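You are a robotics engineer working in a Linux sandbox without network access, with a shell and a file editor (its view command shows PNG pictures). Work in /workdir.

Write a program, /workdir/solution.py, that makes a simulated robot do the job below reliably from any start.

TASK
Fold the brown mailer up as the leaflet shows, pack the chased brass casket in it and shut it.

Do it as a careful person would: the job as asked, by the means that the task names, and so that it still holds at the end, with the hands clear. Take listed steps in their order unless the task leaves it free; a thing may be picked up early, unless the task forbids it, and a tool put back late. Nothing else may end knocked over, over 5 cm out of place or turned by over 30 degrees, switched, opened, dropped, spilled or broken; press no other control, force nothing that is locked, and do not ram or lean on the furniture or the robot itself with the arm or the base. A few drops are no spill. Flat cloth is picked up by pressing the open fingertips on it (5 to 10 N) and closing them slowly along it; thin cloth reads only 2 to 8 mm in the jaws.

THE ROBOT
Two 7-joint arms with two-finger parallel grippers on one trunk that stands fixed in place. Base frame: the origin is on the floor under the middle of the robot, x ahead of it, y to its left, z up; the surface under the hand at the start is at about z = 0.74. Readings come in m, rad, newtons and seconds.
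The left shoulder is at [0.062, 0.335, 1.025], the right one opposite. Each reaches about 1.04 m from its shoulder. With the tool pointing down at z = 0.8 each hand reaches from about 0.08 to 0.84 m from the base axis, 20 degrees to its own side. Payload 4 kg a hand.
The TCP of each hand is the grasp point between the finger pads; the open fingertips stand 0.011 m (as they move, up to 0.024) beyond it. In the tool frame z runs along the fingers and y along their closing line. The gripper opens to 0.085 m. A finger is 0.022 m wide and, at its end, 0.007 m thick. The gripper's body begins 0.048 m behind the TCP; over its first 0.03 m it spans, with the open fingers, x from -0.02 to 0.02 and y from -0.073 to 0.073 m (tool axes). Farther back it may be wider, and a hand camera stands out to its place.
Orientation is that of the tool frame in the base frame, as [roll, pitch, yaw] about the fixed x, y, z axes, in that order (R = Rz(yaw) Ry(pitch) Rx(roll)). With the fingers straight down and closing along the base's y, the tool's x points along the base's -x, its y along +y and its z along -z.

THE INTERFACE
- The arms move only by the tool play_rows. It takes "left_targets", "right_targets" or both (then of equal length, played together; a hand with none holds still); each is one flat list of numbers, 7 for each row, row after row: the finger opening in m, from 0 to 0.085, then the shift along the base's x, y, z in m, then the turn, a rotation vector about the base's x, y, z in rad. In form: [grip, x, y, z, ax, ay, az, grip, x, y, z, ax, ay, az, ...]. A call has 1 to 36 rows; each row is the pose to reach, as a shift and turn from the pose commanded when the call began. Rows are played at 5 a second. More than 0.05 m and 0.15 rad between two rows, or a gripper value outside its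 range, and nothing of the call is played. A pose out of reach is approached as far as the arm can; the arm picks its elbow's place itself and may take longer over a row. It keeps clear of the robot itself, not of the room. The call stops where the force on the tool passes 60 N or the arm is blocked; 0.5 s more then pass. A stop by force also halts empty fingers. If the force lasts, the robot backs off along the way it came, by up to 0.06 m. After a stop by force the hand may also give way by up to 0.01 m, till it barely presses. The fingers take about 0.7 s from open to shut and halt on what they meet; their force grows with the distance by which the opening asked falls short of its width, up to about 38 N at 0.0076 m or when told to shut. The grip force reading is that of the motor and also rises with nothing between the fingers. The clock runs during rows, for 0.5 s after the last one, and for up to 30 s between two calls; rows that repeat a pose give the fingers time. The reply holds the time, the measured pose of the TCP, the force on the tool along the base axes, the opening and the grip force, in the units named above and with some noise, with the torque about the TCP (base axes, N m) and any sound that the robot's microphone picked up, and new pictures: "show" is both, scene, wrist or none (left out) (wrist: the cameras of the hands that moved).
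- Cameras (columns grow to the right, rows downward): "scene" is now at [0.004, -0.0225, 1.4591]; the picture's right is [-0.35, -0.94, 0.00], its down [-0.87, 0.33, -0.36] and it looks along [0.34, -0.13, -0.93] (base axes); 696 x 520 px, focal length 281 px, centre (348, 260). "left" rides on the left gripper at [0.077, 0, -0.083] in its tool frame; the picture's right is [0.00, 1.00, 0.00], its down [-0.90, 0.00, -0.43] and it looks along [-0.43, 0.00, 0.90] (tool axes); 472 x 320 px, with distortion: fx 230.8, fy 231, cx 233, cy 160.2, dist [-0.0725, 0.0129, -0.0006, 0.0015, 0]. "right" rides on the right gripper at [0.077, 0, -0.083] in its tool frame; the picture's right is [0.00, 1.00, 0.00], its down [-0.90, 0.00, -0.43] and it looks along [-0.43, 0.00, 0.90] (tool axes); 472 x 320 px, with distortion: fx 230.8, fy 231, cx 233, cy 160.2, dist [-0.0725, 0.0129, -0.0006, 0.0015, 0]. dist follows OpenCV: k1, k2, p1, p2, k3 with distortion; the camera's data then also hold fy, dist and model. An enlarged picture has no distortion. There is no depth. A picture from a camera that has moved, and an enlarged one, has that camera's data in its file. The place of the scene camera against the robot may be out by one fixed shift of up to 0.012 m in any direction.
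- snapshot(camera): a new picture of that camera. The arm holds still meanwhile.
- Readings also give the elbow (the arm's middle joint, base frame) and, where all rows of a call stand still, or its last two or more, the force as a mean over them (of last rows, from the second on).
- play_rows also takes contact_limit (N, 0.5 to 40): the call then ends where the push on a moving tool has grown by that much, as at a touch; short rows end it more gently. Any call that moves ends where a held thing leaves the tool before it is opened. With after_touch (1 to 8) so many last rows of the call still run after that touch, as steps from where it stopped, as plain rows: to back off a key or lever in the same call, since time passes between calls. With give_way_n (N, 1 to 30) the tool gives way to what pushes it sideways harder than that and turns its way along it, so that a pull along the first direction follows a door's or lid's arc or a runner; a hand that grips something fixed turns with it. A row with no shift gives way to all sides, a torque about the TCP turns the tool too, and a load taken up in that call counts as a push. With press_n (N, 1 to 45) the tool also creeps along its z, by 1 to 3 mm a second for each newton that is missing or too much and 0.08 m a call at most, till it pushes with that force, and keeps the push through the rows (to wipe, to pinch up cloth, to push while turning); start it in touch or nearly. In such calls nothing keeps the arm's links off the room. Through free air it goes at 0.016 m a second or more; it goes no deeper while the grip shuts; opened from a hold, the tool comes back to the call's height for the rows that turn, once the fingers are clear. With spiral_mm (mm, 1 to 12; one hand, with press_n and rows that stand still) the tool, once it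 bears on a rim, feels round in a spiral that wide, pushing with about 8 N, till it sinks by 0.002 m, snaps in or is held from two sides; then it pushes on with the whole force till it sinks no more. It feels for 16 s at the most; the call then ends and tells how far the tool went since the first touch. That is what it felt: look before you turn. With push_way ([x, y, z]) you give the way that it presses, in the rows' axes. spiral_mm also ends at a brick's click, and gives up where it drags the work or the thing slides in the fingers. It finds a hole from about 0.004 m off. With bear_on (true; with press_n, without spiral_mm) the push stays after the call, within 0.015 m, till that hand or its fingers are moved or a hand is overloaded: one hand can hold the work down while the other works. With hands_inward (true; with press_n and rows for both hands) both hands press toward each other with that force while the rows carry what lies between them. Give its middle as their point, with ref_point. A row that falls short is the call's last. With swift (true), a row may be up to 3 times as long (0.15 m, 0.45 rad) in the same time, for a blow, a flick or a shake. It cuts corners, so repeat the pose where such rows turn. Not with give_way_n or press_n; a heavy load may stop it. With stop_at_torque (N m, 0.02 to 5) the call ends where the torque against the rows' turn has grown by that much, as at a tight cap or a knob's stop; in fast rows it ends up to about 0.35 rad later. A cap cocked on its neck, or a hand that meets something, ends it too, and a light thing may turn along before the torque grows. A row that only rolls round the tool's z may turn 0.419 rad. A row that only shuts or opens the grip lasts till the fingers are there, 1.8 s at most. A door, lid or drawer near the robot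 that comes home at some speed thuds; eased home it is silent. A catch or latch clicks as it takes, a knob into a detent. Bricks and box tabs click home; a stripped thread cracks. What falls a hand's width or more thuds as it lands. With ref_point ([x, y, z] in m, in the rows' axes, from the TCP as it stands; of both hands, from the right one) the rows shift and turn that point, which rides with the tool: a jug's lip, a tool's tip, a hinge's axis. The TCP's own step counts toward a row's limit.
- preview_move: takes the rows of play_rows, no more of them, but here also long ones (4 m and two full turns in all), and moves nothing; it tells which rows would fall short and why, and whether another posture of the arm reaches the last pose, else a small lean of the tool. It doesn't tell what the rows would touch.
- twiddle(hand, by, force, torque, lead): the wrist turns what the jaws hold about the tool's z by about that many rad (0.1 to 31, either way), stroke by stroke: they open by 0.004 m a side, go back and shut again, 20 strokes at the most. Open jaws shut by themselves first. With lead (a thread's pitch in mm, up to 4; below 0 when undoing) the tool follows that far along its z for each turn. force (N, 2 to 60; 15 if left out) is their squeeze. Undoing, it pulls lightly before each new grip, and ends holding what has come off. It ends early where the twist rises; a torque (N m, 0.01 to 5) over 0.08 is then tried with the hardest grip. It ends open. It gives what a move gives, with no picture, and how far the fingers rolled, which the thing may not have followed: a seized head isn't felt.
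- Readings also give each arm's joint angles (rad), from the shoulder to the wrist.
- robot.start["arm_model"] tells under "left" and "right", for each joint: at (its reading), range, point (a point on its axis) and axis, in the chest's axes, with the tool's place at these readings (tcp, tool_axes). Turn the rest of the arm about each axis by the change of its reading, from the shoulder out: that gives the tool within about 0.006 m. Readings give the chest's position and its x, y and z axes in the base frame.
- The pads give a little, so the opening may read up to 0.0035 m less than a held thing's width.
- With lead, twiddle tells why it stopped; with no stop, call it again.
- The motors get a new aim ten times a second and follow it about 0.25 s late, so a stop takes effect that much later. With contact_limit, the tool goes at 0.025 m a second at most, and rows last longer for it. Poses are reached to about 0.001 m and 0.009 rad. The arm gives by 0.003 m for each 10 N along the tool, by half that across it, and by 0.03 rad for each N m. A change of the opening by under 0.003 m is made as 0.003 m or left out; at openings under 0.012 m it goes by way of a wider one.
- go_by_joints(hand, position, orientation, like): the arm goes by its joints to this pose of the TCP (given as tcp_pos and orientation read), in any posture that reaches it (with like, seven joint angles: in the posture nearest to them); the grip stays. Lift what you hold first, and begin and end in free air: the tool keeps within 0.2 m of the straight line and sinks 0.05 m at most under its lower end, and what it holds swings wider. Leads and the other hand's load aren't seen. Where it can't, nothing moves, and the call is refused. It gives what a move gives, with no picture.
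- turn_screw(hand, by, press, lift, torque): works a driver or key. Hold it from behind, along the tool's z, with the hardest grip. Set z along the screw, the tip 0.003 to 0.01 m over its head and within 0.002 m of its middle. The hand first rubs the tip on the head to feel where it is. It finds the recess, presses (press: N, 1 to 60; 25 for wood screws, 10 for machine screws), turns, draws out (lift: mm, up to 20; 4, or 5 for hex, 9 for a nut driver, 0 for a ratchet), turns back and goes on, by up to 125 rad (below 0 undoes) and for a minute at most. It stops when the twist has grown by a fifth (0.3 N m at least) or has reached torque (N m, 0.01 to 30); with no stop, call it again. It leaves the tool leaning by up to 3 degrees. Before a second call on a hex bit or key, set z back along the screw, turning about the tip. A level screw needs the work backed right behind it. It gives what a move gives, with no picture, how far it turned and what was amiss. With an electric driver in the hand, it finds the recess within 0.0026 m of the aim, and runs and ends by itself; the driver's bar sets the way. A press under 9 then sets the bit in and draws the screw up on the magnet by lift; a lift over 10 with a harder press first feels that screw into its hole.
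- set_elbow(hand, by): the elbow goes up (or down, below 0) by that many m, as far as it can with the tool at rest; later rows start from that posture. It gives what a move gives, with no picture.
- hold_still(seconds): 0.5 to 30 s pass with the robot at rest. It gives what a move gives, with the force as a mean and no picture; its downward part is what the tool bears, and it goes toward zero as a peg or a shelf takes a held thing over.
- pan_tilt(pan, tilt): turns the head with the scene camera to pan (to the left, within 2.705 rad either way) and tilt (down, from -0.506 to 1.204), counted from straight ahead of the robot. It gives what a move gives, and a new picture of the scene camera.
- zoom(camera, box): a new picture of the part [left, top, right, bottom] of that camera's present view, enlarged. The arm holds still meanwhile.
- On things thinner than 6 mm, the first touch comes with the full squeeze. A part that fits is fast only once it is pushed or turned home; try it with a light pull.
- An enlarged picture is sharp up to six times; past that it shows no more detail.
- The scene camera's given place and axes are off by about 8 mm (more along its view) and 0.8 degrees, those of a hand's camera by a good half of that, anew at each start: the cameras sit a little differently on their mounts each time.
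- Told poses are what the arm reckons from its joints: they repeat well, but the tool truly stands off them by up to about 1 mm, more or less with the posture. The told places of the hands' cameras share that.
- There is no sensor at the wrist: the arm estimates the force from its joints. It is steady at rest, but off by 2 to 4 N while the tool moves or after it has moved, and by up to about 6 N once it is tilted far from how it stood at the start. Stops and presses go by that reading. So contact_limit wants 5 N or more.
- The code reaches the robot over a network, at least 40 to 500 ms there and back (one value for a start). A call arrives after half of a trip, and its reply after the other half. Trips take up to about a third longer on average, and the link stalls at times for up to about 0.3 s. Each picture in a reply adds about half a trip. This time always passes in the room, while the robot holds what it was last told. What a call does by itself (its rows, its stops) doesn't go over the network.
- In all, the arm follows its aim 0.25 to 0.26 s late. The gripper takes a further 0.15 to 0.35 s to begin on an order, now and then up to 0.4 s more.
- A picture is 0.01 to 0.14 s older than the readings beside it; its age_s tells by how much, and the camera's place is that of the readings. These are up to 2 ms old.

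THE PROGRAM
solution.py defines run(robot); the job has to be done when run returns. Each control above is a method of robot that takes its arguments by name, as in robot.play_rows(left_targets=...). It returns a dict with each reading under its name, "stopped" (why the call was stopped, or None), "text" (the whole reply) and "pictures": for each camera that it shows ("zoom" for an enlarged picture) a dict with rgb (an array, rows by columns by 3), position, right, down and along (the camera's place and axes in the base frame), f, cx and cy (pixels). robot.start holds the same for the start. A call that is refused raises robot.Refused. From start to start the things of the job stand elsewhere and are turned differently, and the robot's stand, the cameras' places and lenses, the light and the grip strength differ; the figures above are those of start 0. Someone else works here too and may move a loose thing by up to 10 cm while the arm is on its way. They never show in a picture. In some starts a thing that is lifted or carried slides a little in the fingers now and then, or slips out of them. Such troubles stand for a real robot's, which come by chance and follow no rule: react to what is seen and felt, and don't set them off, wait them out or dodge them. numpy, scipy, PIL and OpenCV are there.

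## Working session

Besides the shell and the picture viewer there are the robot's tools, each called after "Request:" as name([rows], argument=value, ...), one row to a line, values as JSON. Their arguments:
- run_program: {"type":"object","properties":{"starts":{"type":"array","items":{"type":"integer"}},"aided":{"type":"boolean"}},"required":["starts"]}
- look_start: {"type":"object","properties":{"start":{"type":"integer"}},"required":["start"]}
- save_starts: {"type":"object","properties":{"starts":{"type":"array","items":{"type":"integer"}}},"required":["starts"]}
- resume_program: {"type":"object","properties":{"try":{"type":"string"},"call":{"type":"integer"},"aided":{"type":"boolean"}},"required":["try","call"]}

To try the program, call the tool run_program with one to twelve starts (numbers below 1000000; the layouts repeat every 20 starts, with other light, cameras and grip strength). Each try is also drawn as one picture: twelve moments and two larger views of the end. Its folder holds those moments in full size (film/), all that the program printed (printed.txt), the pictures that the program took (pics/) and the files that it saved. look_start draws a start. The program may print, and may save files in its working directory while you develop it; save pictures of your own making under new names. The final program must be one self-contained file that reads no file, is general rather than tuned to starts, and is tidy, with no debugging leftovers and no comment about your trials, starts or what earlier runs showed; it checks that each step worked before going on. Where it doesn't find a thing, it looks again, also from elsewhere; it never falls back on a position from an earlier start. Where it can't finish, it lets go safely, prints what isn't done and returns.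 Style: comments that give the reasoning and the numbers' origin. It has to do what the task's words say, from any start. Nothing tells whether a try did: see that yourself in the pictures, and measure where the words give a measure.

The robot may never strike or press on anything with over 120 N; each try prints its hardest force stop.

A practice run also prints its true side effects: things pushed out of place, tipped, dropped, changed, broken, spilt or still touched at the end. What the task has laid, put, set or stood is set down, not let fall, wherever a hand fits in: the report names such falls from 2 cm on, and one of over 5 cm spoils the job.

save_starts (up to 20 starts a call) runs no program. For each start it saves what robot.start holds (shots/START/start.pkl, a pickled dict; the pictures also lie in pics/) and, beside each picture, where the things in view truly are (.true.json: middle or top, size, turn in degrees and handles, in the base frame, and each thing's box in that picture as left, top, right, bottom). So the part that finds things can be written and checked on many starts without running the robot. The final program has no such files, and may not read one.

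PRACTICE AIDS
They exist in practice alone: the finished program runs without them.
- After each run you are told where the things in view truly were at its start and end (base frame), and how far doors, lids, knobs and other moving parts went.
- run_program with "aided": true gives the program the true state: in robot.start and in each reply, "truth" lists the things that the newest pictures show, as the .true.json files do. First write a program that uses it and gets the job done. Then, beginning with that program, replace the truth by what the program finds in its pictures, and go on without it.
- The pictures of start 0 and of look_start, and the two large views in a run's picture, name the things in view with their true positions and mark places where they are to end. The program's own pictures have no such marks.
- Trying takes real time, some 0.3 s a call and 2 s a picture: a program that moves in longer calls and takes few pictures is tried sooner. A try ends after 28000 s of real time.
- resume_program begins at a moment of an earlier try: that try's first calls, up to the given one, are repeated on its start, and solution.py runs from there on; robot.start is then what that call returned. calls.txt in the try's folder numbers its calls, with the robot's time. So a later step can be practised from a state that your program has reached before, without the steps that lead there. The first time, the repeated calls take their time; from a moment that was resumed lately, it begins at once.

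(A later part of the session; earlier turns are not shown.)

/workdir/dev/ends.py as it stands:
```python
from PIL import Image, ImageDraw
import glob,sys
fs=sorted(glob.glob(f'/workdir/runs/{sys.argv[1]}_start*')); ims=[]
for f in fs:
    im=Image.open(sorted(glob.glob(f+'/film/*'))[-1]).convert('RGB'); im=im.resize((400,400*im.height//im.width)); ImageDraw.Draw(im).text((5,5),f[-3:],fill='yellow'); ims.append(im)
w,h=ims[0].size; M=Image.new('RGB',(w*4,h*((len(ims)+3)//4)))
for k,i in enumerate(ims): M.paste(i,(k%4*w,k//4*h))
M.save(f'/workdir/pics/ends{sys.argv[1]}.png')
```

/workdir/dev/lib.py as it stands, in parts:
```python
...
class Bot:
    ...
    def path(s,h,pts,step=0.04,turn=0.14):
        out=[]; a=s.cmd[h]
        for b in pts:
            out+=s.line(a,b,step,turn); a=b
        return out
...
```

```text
truly, parts that move: brown mailer right inner wall turns from 90 (shut) to 0 (open) degrees: 0 at the start, -1.5 to 109.1 on the way, 86.5 at the end; brown mailer right wall top turns from 90 (shut) to 0 (open) degrees: 0 at the start, 0 to 96.9 on the way, 92.7 at the end; brown mailer right outer wall turns from 90 (shut) to 0 (open) degrees: -0 at the start, -0 to 90.4 on the way, 89.5 at the end; brown mailer right back ear turns from 90 (shut) to 0 (open) degrees: 0 at the start, -16.3 to 138.8 on the way, 89.5 at the end; brown mailer left lid wing turns from 90 (shut) to 0 (open) degrees: 0 at the start, -1.1 to 172 on the way, 101.6 at the end; brown mailer right front ear turns from 90 (shut) to 0 (open) degrees: -0 at the start, -24.2 to 144.5 on the way, 89.5 at the end; brown mailer right lid wing turns from 90 (shut) to 0 (open) degrees: 0 at the start, -1.1 to 172 on the way, 101.6 at the end; brown mailer left back ear turns from 90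 (shut) to 0 (open) degrees: 0 at the start, -16.3 to 143 on the way, 89.5 at the end
The mailer is folded, packed and shut.

start 137: the program ran to its end; ended at 858 s after 340 calls; force stops 0; side effects: none; picture: runs/064_start137/film.png
truly, at the start (base frame, m): brown mailer middle [0.373, -0.172, 0.741], turned -70.0 degrees; chased brass casket middle [0.392, 0.19, 0.756], turned -85.0 degrees; brown mailer inside top [0.377, -0.171, 0.743], turned -70.0 degrees; brown mailer right wall top middle [0.426, -0.317, 0.741], turned to 0.0 degrees (shut 90.0, open 0.0); brown mailer right inner wall middle [0.437, -0.346, 0.741], turned to 0.0 degrees (shut 90.0, open 0.0); brown mailer right outer wall middle [0.415, -0.287, 0.741], turned to -0.0 degrees (shut 90.0, open 0.0); brown mailer right back ear middle [0.488, -0.251, 0.741], turned to 0.0 degrees (shut 90.0, open 0.0); brown mailer right front ear middle [0.336, -0.307, 0.741], turned to -0.0 degrees (shut 90.0, open 0.0); brown mailer left lid wing middle [0.491, -0.019, 0.741], turned to 0.0 degrees (shut 90.0, open 0.0); brown mailer right lid wing middle [0.562, -0.212, 0.741], turned to 0.0 degrees (shut 90.0, open 0.0); brown mailer left back ear middle [0.409, -0.038, 0.741], turned to 0.0 degrees (shut 90.0, open 0.0); brown mailer back wall middle [0.45, -0.144, 0.741], turned to -0.0 degrees (shut 90.0, open 0.0); brown mailer front wall middle [0.296, -0.201, 0.741], turned to 0.0 degrees (shut 90.0, open 0.0); brown mailer left inner wall middle [0.309, 0.001, 0.741], turned to 0.0 degrees (shut 90.0, open 0.0); brown mailer left wall top middle [0.319, -0.028, 0.741], turned to 0.0 degrees (shut 90.0, open 0.0); brown mailer left outer wall middle [0.33, -0.058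, 0.741], turned to -0.0 degrees (shut 90.0, open 0.0)
truly, at the end (base frame, m): brown mailer middle [0.47, -0.127, 0.741], turned -85.0 degrees; chased brass casket middle [0.466, -0.127, 0.759], turned -84.0 degrees; brown mailer inside top [0.474, -0.126, 0.743], turned -85.0 degrees; brown mailer right wall top middle [0.479, -0.217, 0.798], turned to 92.8 degrees (shut 90.0, open 0.0); brown mailer left wall top middle [0.462, -0.037, 0.798], turned to 93.1 degrees (shut 90.0, open 0.0); brown mailer right front ear middle [0.448, -0.219, 0.769], turned to 89.5 degrees (shut 90.0, open 0.0); brown mailer right outer wall middle [0.479, -0.22, 0.77], turned to 89.5 degrees (shut 90.0, open 0.0); brown mailer left outer wall middle [0.461, -0.034, 0.77], turned to 89.5 degrees (shut 90.0, open 0.0); brown mailer right inner wall middle [0.479, -0.213, 0.77], turned to 86.5 degrees (shut 90.0, open 0.0); brown mailer left inner wall middle [0.462, -0.041, 0.77], turned to 86.2 degrees (shut 90.0, open 0.0); brown mailer right lid wing middle [0.479, -0.204, 0.776], turned to 101.9 degrees (shut 90.0, open 0.0); brown mailer left front ear middle [0.431, -0.04, 0.769], turned to 89.5 degrees (shut 90.0, open 0.0); brown mailer left back ear middle [0.491, -0.034, 0.768], turned to 89.5 degrees (shut 90.0, open 0.0); brown mailer left lid wing middle [0.464, -0.049, 0.776], turned to 101.0 degrees (shut 90.0, open 0.0); brown mailer right back ear middle [0.509, -0.214, 0.768], turned to 89.5 degrees (shut 90.0, open 0.0); brown mailer lid middle [0.471, -0.127, 0.796], turned to 91.5 degrees (shut 90.0, open 0.0)
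truly, parts that move: brown mailer right wall top turns from 90 (shut) to 0 (open) degrees: 0 at the start, 0 to 98.9 on the way, 92.8 at the end; brown mailer right inner wall turns from 90 (shut) to 0 (open) degrees: 0 at the start, -0.4 to 108.1 on the way, 86.5 at the end; brown mailer right outer wall turns from 90 (shut) to 0 (open) degrees: -0 at the start, -0 to 90.4 on the way, 89.5 at the end; brown mailer right back ear turns from 90 (shut) to 0 (open) degrees: 0 at the start, -16.6 to 145.1 on the way, 89.5 at the end; brown mailer right front ear turns from 90 (shut) to 0 (open) degrees: -0 at the start, -27.9 to 147.3 on the way, 89.5 at the end; brown mailer left lid wing turns from 90 (shut) to 0 (open) degrees: 0 at the start, -1 to 172 on the way, 101 at the end; brown mailer right lid wing turns from 90 (shut) to 0 (open) degrees: 0 at the start, -1.5 to 172 on the way, 101.9 at the end; brown mailer left back ear turns from 90 (shut) to 0 (open) degrees: 0 at the start, -16.6 to 141.8 on the way, 89.5 at the end
The mailer is folded, packed and shut.

start 139: the program ran to its end; ended at 762 s after 342 calls; force stops 0; side effects: none; picture: runs/064_start139/film.png
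truly, at the start (base frame, m): brown mailer middle [0.446, -0.093, 0.741], turned -78.0 degrees; chased brass casket middle [0.527, 0.199, 0.756], turned -119.0 degrees; brown mailer inside top [0.45, -0.092, 0.743], turned -78.0 degrees; brown mailer right outer wall middle [0.471, -0.212, 0.741], turned to -0.0 degrees (shut 90.0, open 0.0); brown mailer left inner wall middle [0.408, 0.088, 0.741], turned to 0.0 degrees (shut 90.0, open 0.0); brown mailer left back ear middle [0.502, 0.035, 0.741], turned to 0.0 degrees (shut 90.0, open 0.0); brown mailer right back ear middle [0.549, -0.188, 0.741], turned to 0.0 degrees (shut 90.0, open 0.0); brown mailer right wall top middle [0.478, -0.244, 0.741], turned to 0.0 degrees (shut 90.0, open 0.0); brown mailer left lid wing middle [0.586, 0.041, 0.741], turned to 0.0 degrees (shut 90.0, open 0.0); brown mailer right inner wall middle [0.484, -0.274, 0.741], turned to 0.0 degrees (shut 90.0, open 0.0); brown mailer left wall top middle [0.414, 0.058, 0.741], turned to 0.0 degrees (shut 90.0, open 0.0); brown mailer left outer wall middle [0.421, 0.026, 0.741], turned to -0.0 degrees (shut 90.0, open 0.0); brown mailer right front ear middle [0.39, -0.221, 0.741], turned to -0.0 degrees (shut 90.0, open 0.0); brown mailer back wall middle [0.527, -0.076, 0.741], turned to -0.0 degrees (shut 90.0, open 0.0); brown mailer right lid wing middle [0.628, -0.16, 0.741], turned to 0.0 degrees (shut 90.0, open 0.0); brown mailer front wall middle [0.365, -0.11, 0.741], turned to 0.0 degrees (shut 90.0, open 0.0)
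truly, at the end (base frame, m): brown mailer middle [0.478, -0.139, 0.741], turned -82.0 degrees; chased brass casket middle [0.471, -0.141, 0.759], turned -82.0 degrees; brown mailer inside top [0.482, -0.139, 0.743], turned -82.0 degrees; brown mailer left wall top middle [0.465, -0.05, 0.798], turned to 93.3 degrees (shut 90.0, open 0.0); brown mailer right wall top middle [0.492, -0.229, 0.798], turned to 92.8 degrees (shut 90.0, open 0.0); brown mailer left outer wall middle [0.465, -0.047, 0.77], turned to 89.5 degrees (shut 90.0, open 0.0); brown mailer right outer wall middle [0.492, -0.232, 0.77], turned to 89.5 degrees (shut 90.0, open 0.0); brown mailer left back ear middle [0.495, -0.046, 0.768], turned to 89.5 degrees (shut 90.0, open 0.0); brown mailer left inner wall middle [0.466, -0.054, 0.77], turned to 86.0 degrees (shut 90.0, open 0.0); brown mailer left lid wing middle [0.468, -0.062, 0.776], turned to 101.7 degrees (shut 90.0, open 0.0); brown mailer left front ear middle [0.435, -0.055, 0.769], turned to 89.5 degrees (shut 90.0, open 0.0); brown mailer right inner wall middle [0.491, -0.225, 0.77], turned to 86.4 degrees (shut 90.0, open 0.0); brown mailer right lid wing middle [0.491, -0.216, 0.776], turned to 101.6 degrees (shut 90.0, open 0.0); brown mailer right back ear middle [0.521, -0.224, 0.768], turned to 89.5 degrees (shut 90.0, open 0.0); brown mailer lid middle [0.479, -0.139, 0.796], turned to 91.5 degrees (shut 90.0, open 0.0); brown mailer front wall middle [0.425, -0.147, 0.77], turned to 89.4 degrees (shut 90.0, open 0.0)
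truly, parts that move: brown mailer right outer wall turns from 90 (shut) to 0 (open) degrees: -0 at the start, -0 to 90.4 on the way, 89.5 at the end; brown mailer left inner wall turns from 90 (shut) to 0 (open) degrees: 0 at the start, -1.6 to 108.1 on the way, 86 at the end; brown mailer left back ear turns from 90 (shut) to 0 (open) degrees: 0 at the start, -16.7 to 145.3 on the way, 89.5 at the end; brown mailer right back ear turns from 90 (shut) to 0 (open) degrees: 0 at the start, -16.7 to 140.7 on the way, 89.5 at the end; brown mailer right wall top turns from 90 (shut) to 0 (open) degrees: 0 at the start, 0 to 96.4 on the way, 92.8 at the end; brown mailer left lid wing turns from 90 (shut) to 0 (open) degrees: 0 at the start, -1.6 to 172 on the way, 101.7 at the end; brown mailer right inner wall turns from 90 (shut) to 0 (open) degrees: 0 at the start, -0.8 to 106.7 on the way, 86.4 at the end; brown mailer left wall top turns from 90 (shut) to 0 (open) degrees: 0 at the start, 0 to 99.5 on the way, 93.3 at the end
The mailer is folded, packed and shut.
```

```bash
cd /workdir; for d in runs/064_start*; do echo "$(basename $d) joints-moves: $(grep go_by_joints $d/calls.txt | awk '{printf "%s ", $1}') of $(wc -l < $d/calls.txt)"; done; python3 dev/ends.py 064
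```

```text
064_start127 joints-moves: 1 2 333 334  of 339
064_start128 joints-moves: 1 2 310 311 362 363  of 368
064_start129 joints-moves: 1 2 346 347  of 352
064_start130 joints-moves: 1 2 340 341  of 346
064_start131 joints-moves: 1 2 329 330  of 335
064_start132 joints-moves: 1 2 341 342  of 347
064_start133 joints-moves: 1 2 372 373  of 378
064_start134 joints-moves: 1 2 334 335  of 340
064_start137 joints-moves: 1 2 334 335  of 340
064_start139 joints-moves: 1 2 336 337  of 342
```

```bash
cd /workdir; sed -n 290,325p runs/064_start128/calls.txt | awk '{printf "%s:%s:%s ", $1,$2,substr($4,1,4)}'; echo; ls runs/064_start128/pics | grep png | awk -F_ '$1>=292 && $1<=325' | tr '\n' ' '; echo; python3 - <<'E'
# number of calls between looks (three zooms in a row), to spot repeated steps
for r in ('064_start133','064_start132','064_start128'):
    L=[l.split() for l in open(f'/workdir/runs/{r}/calls.txt')]; out=[]; last=0; k=0
    while k<len(L):
        n=0
        while k+n<len(L) and L[k+n][3]=='zoom': n+=1
        if n>=3: out.append(f"{L[k][0]}({k-last})"); last=k+n
        k+=max(n,1)
    print(r,*out)
E
```

```text
290:622.2:zoom 291:622.4:zoom 292:622.5:zoom 293:624.0:play 294:628.8:play 295:628.9:zoom 296:633.0:play 297:634.3:play 298:634.3:zoom 299:635.4:play 300:635.5:zoom 301:636.3:play 302:638.2:play 303:640.4:play 304:641.2:play 305:643.6:play 306:644.8:play 307:645.9:play 308:647.1:play 309:649.8:play 310:652.6:go_b 311:658.0:go_b 312:660.3:play 313:660.3:zoom 314:660.4:zoom 315:660.5:zoom 316:661.0:zoom 317:661.2:zoom 318:661.3:zoom 319:661.5:zoom 320:664.8:play 321:665.9:play 322:666.0:zoom 323:667.0:play 324:667.0:zoom 325:667.9:play 
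299_zoom.png 300_zoom.png 301_zoom.png 320_zoom.png 321_zoom.png 322_zoom.png 
064_start133 19(18) 28(5) 37(5) 55(14) 64(5) 89(21) 96(4) 113(14) 125(8) 134(5) 147(10) 155(5) 164(6) 177(10) 186(6) 204(15) 212(5) 229(13) 243(10) 260(14) 276(13) 290(11) 309(16) 321(9) 344(17) 353(5) 365(9) 376(8)
064_start132 19(18) 28(5) 37(5) 46(5) 64(14) 88(20) 95(4) 110(12) 122(8) 131(5) 144(10) 152(5) 161(6) 174(10) 183(6) 198(12) 206(5) 223(13) 237(11) 245(5) 259(11) 278(16) 290(9) 313(17) 322(5) 334(9) 345(8)
064_start128 19(18) 28(5) 37(5) 55(14) 80(21) 87(4) 103(13) 115(8) 124(5) 137(10) 145(5) 154(6) 167(10) 176(6) 192(13) 200(5) 217(13) 234(14) 242(5) 256(11) 275(16) 287(9) 313(20) 334(14) 343(5) 355(9) 366(8)
```

View /workdir/pics/ends064.png

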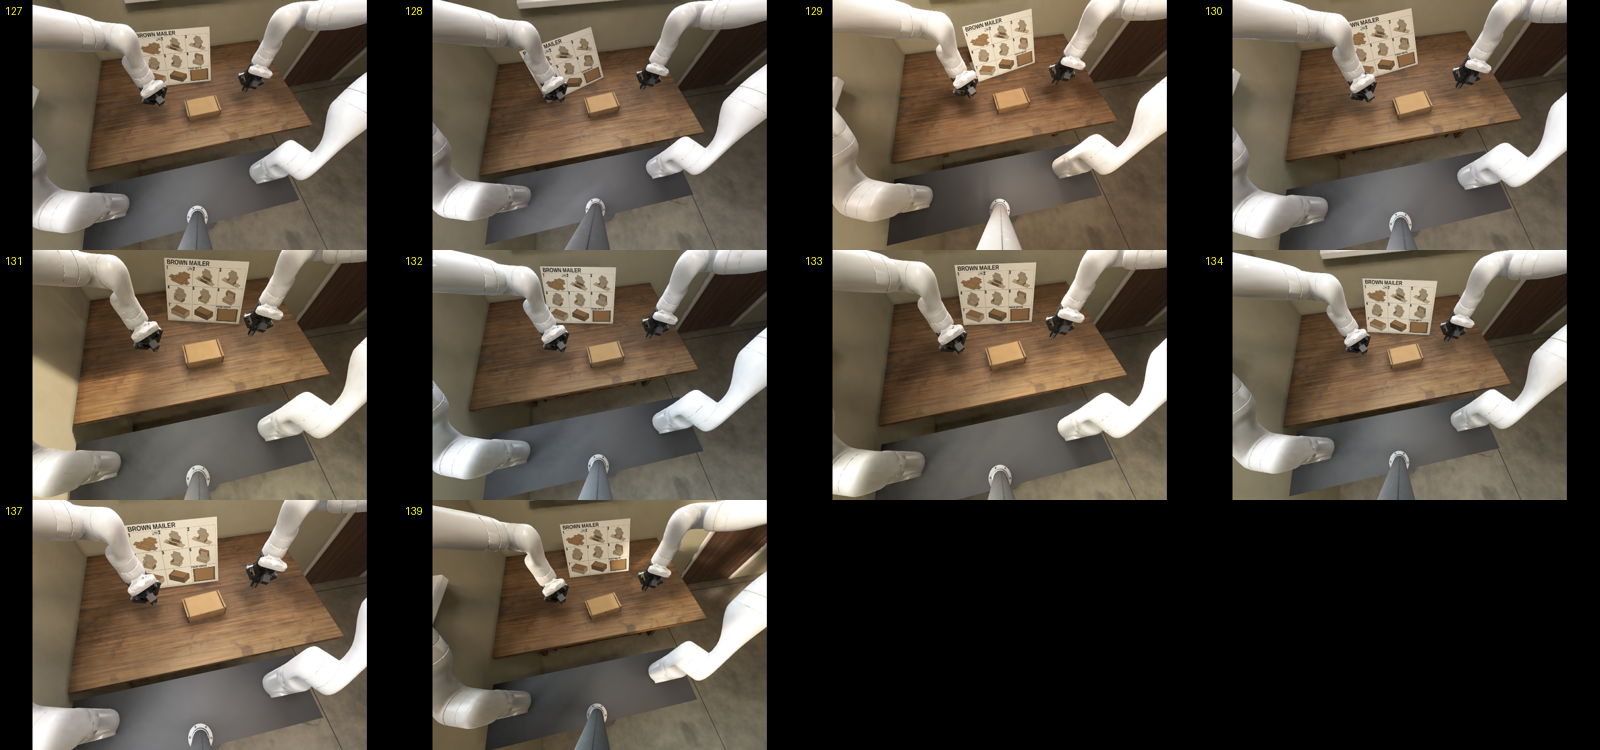

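```bash
cd /workdir; python3 - <<'E'
from PIL import Image, ImageDraw
import glob,os,json
def zooms(r):
    calls=[l.split() for l in open(f'runs/{r}/calls.txt')]
    zs=[int(c[0]) for c in calls if c[3]=='zoom']; fs=sorted(glob.glob(f'runs/{r}/pics/*_zoom.png'),key=lambda f:int(os.path.basename(f).split('_')[0]))
    print(r,len(zs),len(fs),[os.path.basename(f)[:3] for f in fs][-45:])
    return zs,fs
for r in ('064_start128','064_start133'): zooms(r)
E
```

```text
064_start128 109 109 ['258', '259', '275', '276', '277', '284', '285', '286', '299', '300', '301', '320', '321', '322', '333', '334', '335', '336', '337', '338', '341', '344', '346', '360', '361', '362', '363', '364', '365', '366', '369', '371', '382', '383', '384', '385', '391', '392', '393', '404', '405', '406', '416', '417', '418']
064_start133 108 108 ['254', '255', '256', '257', '272', '273', '274', '275', '288', '289', '290', '306', '307', '308', '323', '324', '325', '338', '339', '340', '359', '360', '361', '372', '373', '374', '375', '376', '377', '380', '383', '385', '396', '397', '398', '399', '405', '406', '407', '418', '419', '420', '429', '430', '431']
```

```bash
cd /workdir; python3 - <<'E'
from PIL import Image, ImageDraw
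import glob,os
def zooms(r):
    calls=[l.split() for l in open(f'runs/{r}/calls.txt')]
    zs=[int(c[0]) for c in calls if c[3]=='zoom']; fs=sorted(glob.glob(f'runs/{r}/pics/*_zoom.png'),key=lambda f:int(os.path.basename(f).split('_')[0]))
    return dict(zip(zs,fs))
a,b=zooms('064_start128'),zooms('064_start133')
sel=[('128',a,n) for n in (295,300,319,324)]+[('133',b,n) for n in (229,243,260,276)]
M=Image.new('RGB',(1800,680))
for k,(r,z,n) in enumerate(sel):
    im=Image.open(z[n]).convert('RGB'); im.thumbnail((450,340)); ImageDraw.Draw(im).text((5,5),f'{r} call {n}',fill='yellow'); M.paste(im,(k%4*450,k//4*340))
M.save('pics/check064.png')
E
```

```text
(no output)
```

View /workdir/pics/check064.png

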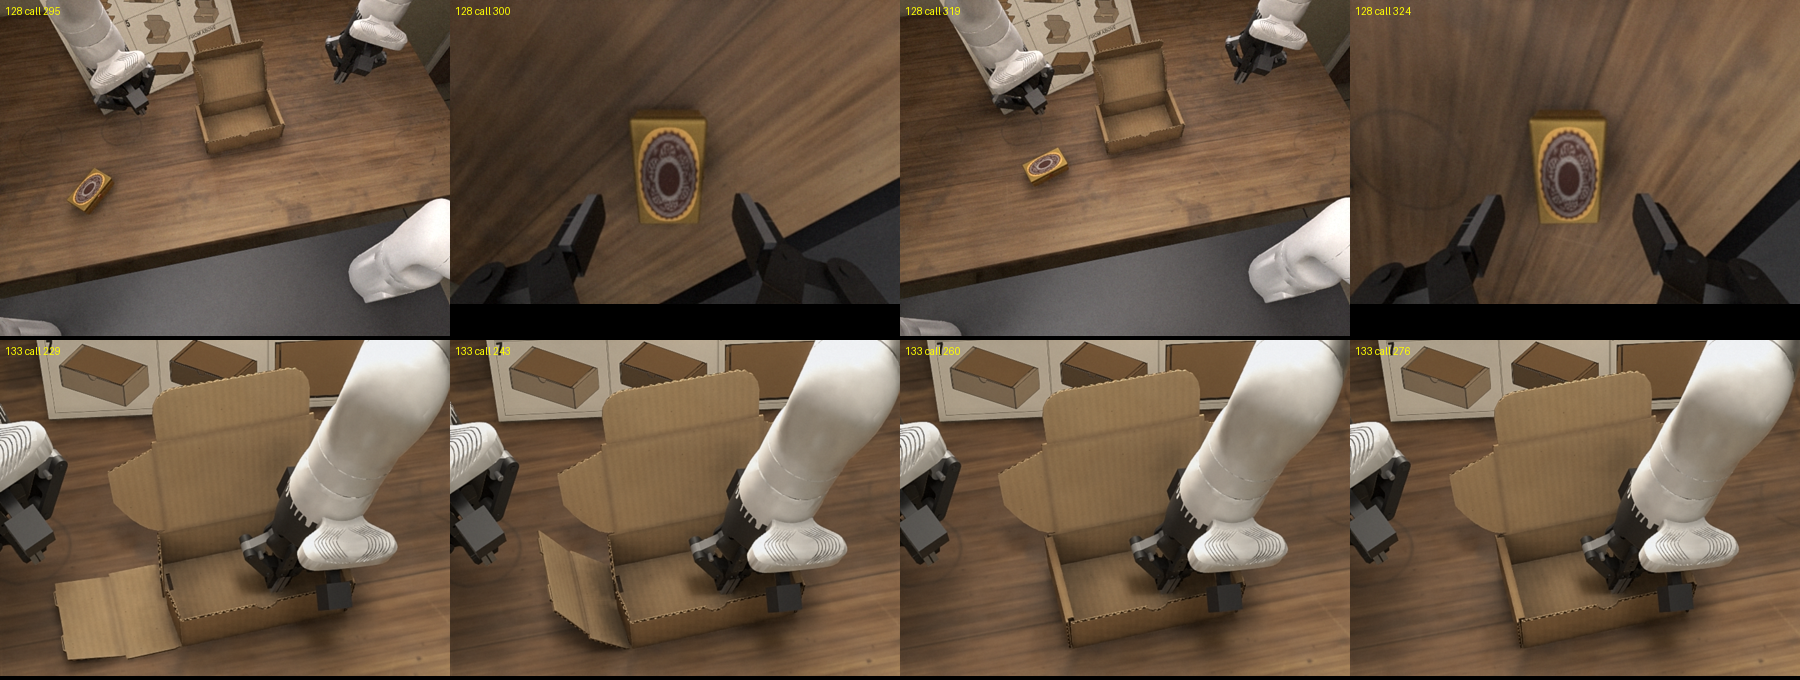

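```bash
cd /workdir; python3 - <<'E'
import glob
for r in sorted(glob.glob('runs/06[34]_start*')):
    L=[l.split() for l in open(f'{r}/calls.txt')]; out=[]; last=0; k=0
    while k<len(L):
        n=0
        while k+n<len(L) and L[k+n][3]=='zoom': n+=1
        if n>=3: out.append(k-last); last=k+n
        k+=max(n,1)
    print(r[-3:],*out)
E
cmp solution.py dev/final_v2.py && cmp solution.py runs/064_start139/solution.py && cmp solution.py runs/063_start120/solution.py && echo "final = tested"; grep -n -i "open(\|pickle\|truth\|debug\|TODO\|start [0-9]\|trial" solution.py | head; grep -n "^import\|^from" solution.py
```

```text
120 18 5 5 5 5 14 20 4 12 8 5 10 5 6 10 6 13 5 13 12 13 11 16 9 17 5 9 8
121 18 5 14 20 4 14 8 5 10 5 6 10 6 12 5 13 14 5 11 16 9 17 5 9 8
122 18 5 5 14 20 4 14 8 5 10 5 6 10 6 15 5 13 14 5 11 16 9 17 5 9 8
123 18 5 5 14 20 4 14 8 5 10 5 6 10 6 12 5 13 11 5 11 16 9 17 5 9 8
124 18 5 5 14 21 4 14 8 5 10 5 6 10 6 12 5 13 11 5 11 16 9 17 5 9 8
125 18 5 5 14 21 4 14 8 5 10 5 6 10 6 12 5 13 11 5 11 16 9 17 5 9 8
126 18 5 5 5 14 21 4 14 8 5 10 5 6 10 6 12 5 13 11 5 11 16 9 17 5 9 8
135 18 5 5 14 20 4 14 8 5 10 5 6 10 6 12 5 13 12 5 11 16 9 17 5 9 8
136 18 5 14 21 4 14 8 5 10 5 6 10 6 12 5 13 11 5 11 16 9 17 5 9 8
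138 18 5 14 20 4 12 8 5 10 5 6 10 6 12 5 13 11 5 11 16 9 17 5 9 8
127 18 5 5 14 21 4 12 8 5 10 5 6 10 6 12 5 13 11 5 11 16 9 17 5 9 8
128 18 5 5 14 21 4 13 8 5 10 5 6 10 6 13 5 13 14 5 11 16 9 20 14 5 9 8
129 18 5 5 5 14 21 4 13 8 5 10 5 6 10 6 12 5 13 14 5 11 16 9 17 5 9 8
130 18 5 5 14 20 4 14 8 5 10 5 6 10 6 15 5 13 14 5 11 16 9 17 5 9 8
131 18 5 14 21 4 14 8 5 10 5 6 10 6 12 5 13 14 5 11 16 9 17 5 9 8
132 18 5 5 5 14 20 4 12 8 5 10 5 6 10 6 12 5 13 11 5 11 16 9 17 5 9 8
133 18 5 5 14 5 21 4 14 8 5 10 5 6 10 6 15 5 13 10 14 13 11 16 9 17 5 9 8
134 18 5 5 14 20 4 14 8 5 10 5 6 10 6 12 5 13 11 5 11 16 9 17 5 9 8
137 18 5 5 14 20 4 14 8 5 10 5 6 10 6 12 5 13 11 5 11 16 9 17 5 9 8
139 18 5 5 14 20 4 14 8 5 10 5 6 10 6 13 5 13 12 5 11 16 9 17 5 9 8
final = tested
11:import re
12:from collections import namedtuple
13:from contextlib import suppress
14:from functools import partial
16:import cv2
17:import numpy as np
18:from scipy.spatial.transform import Rotation
```

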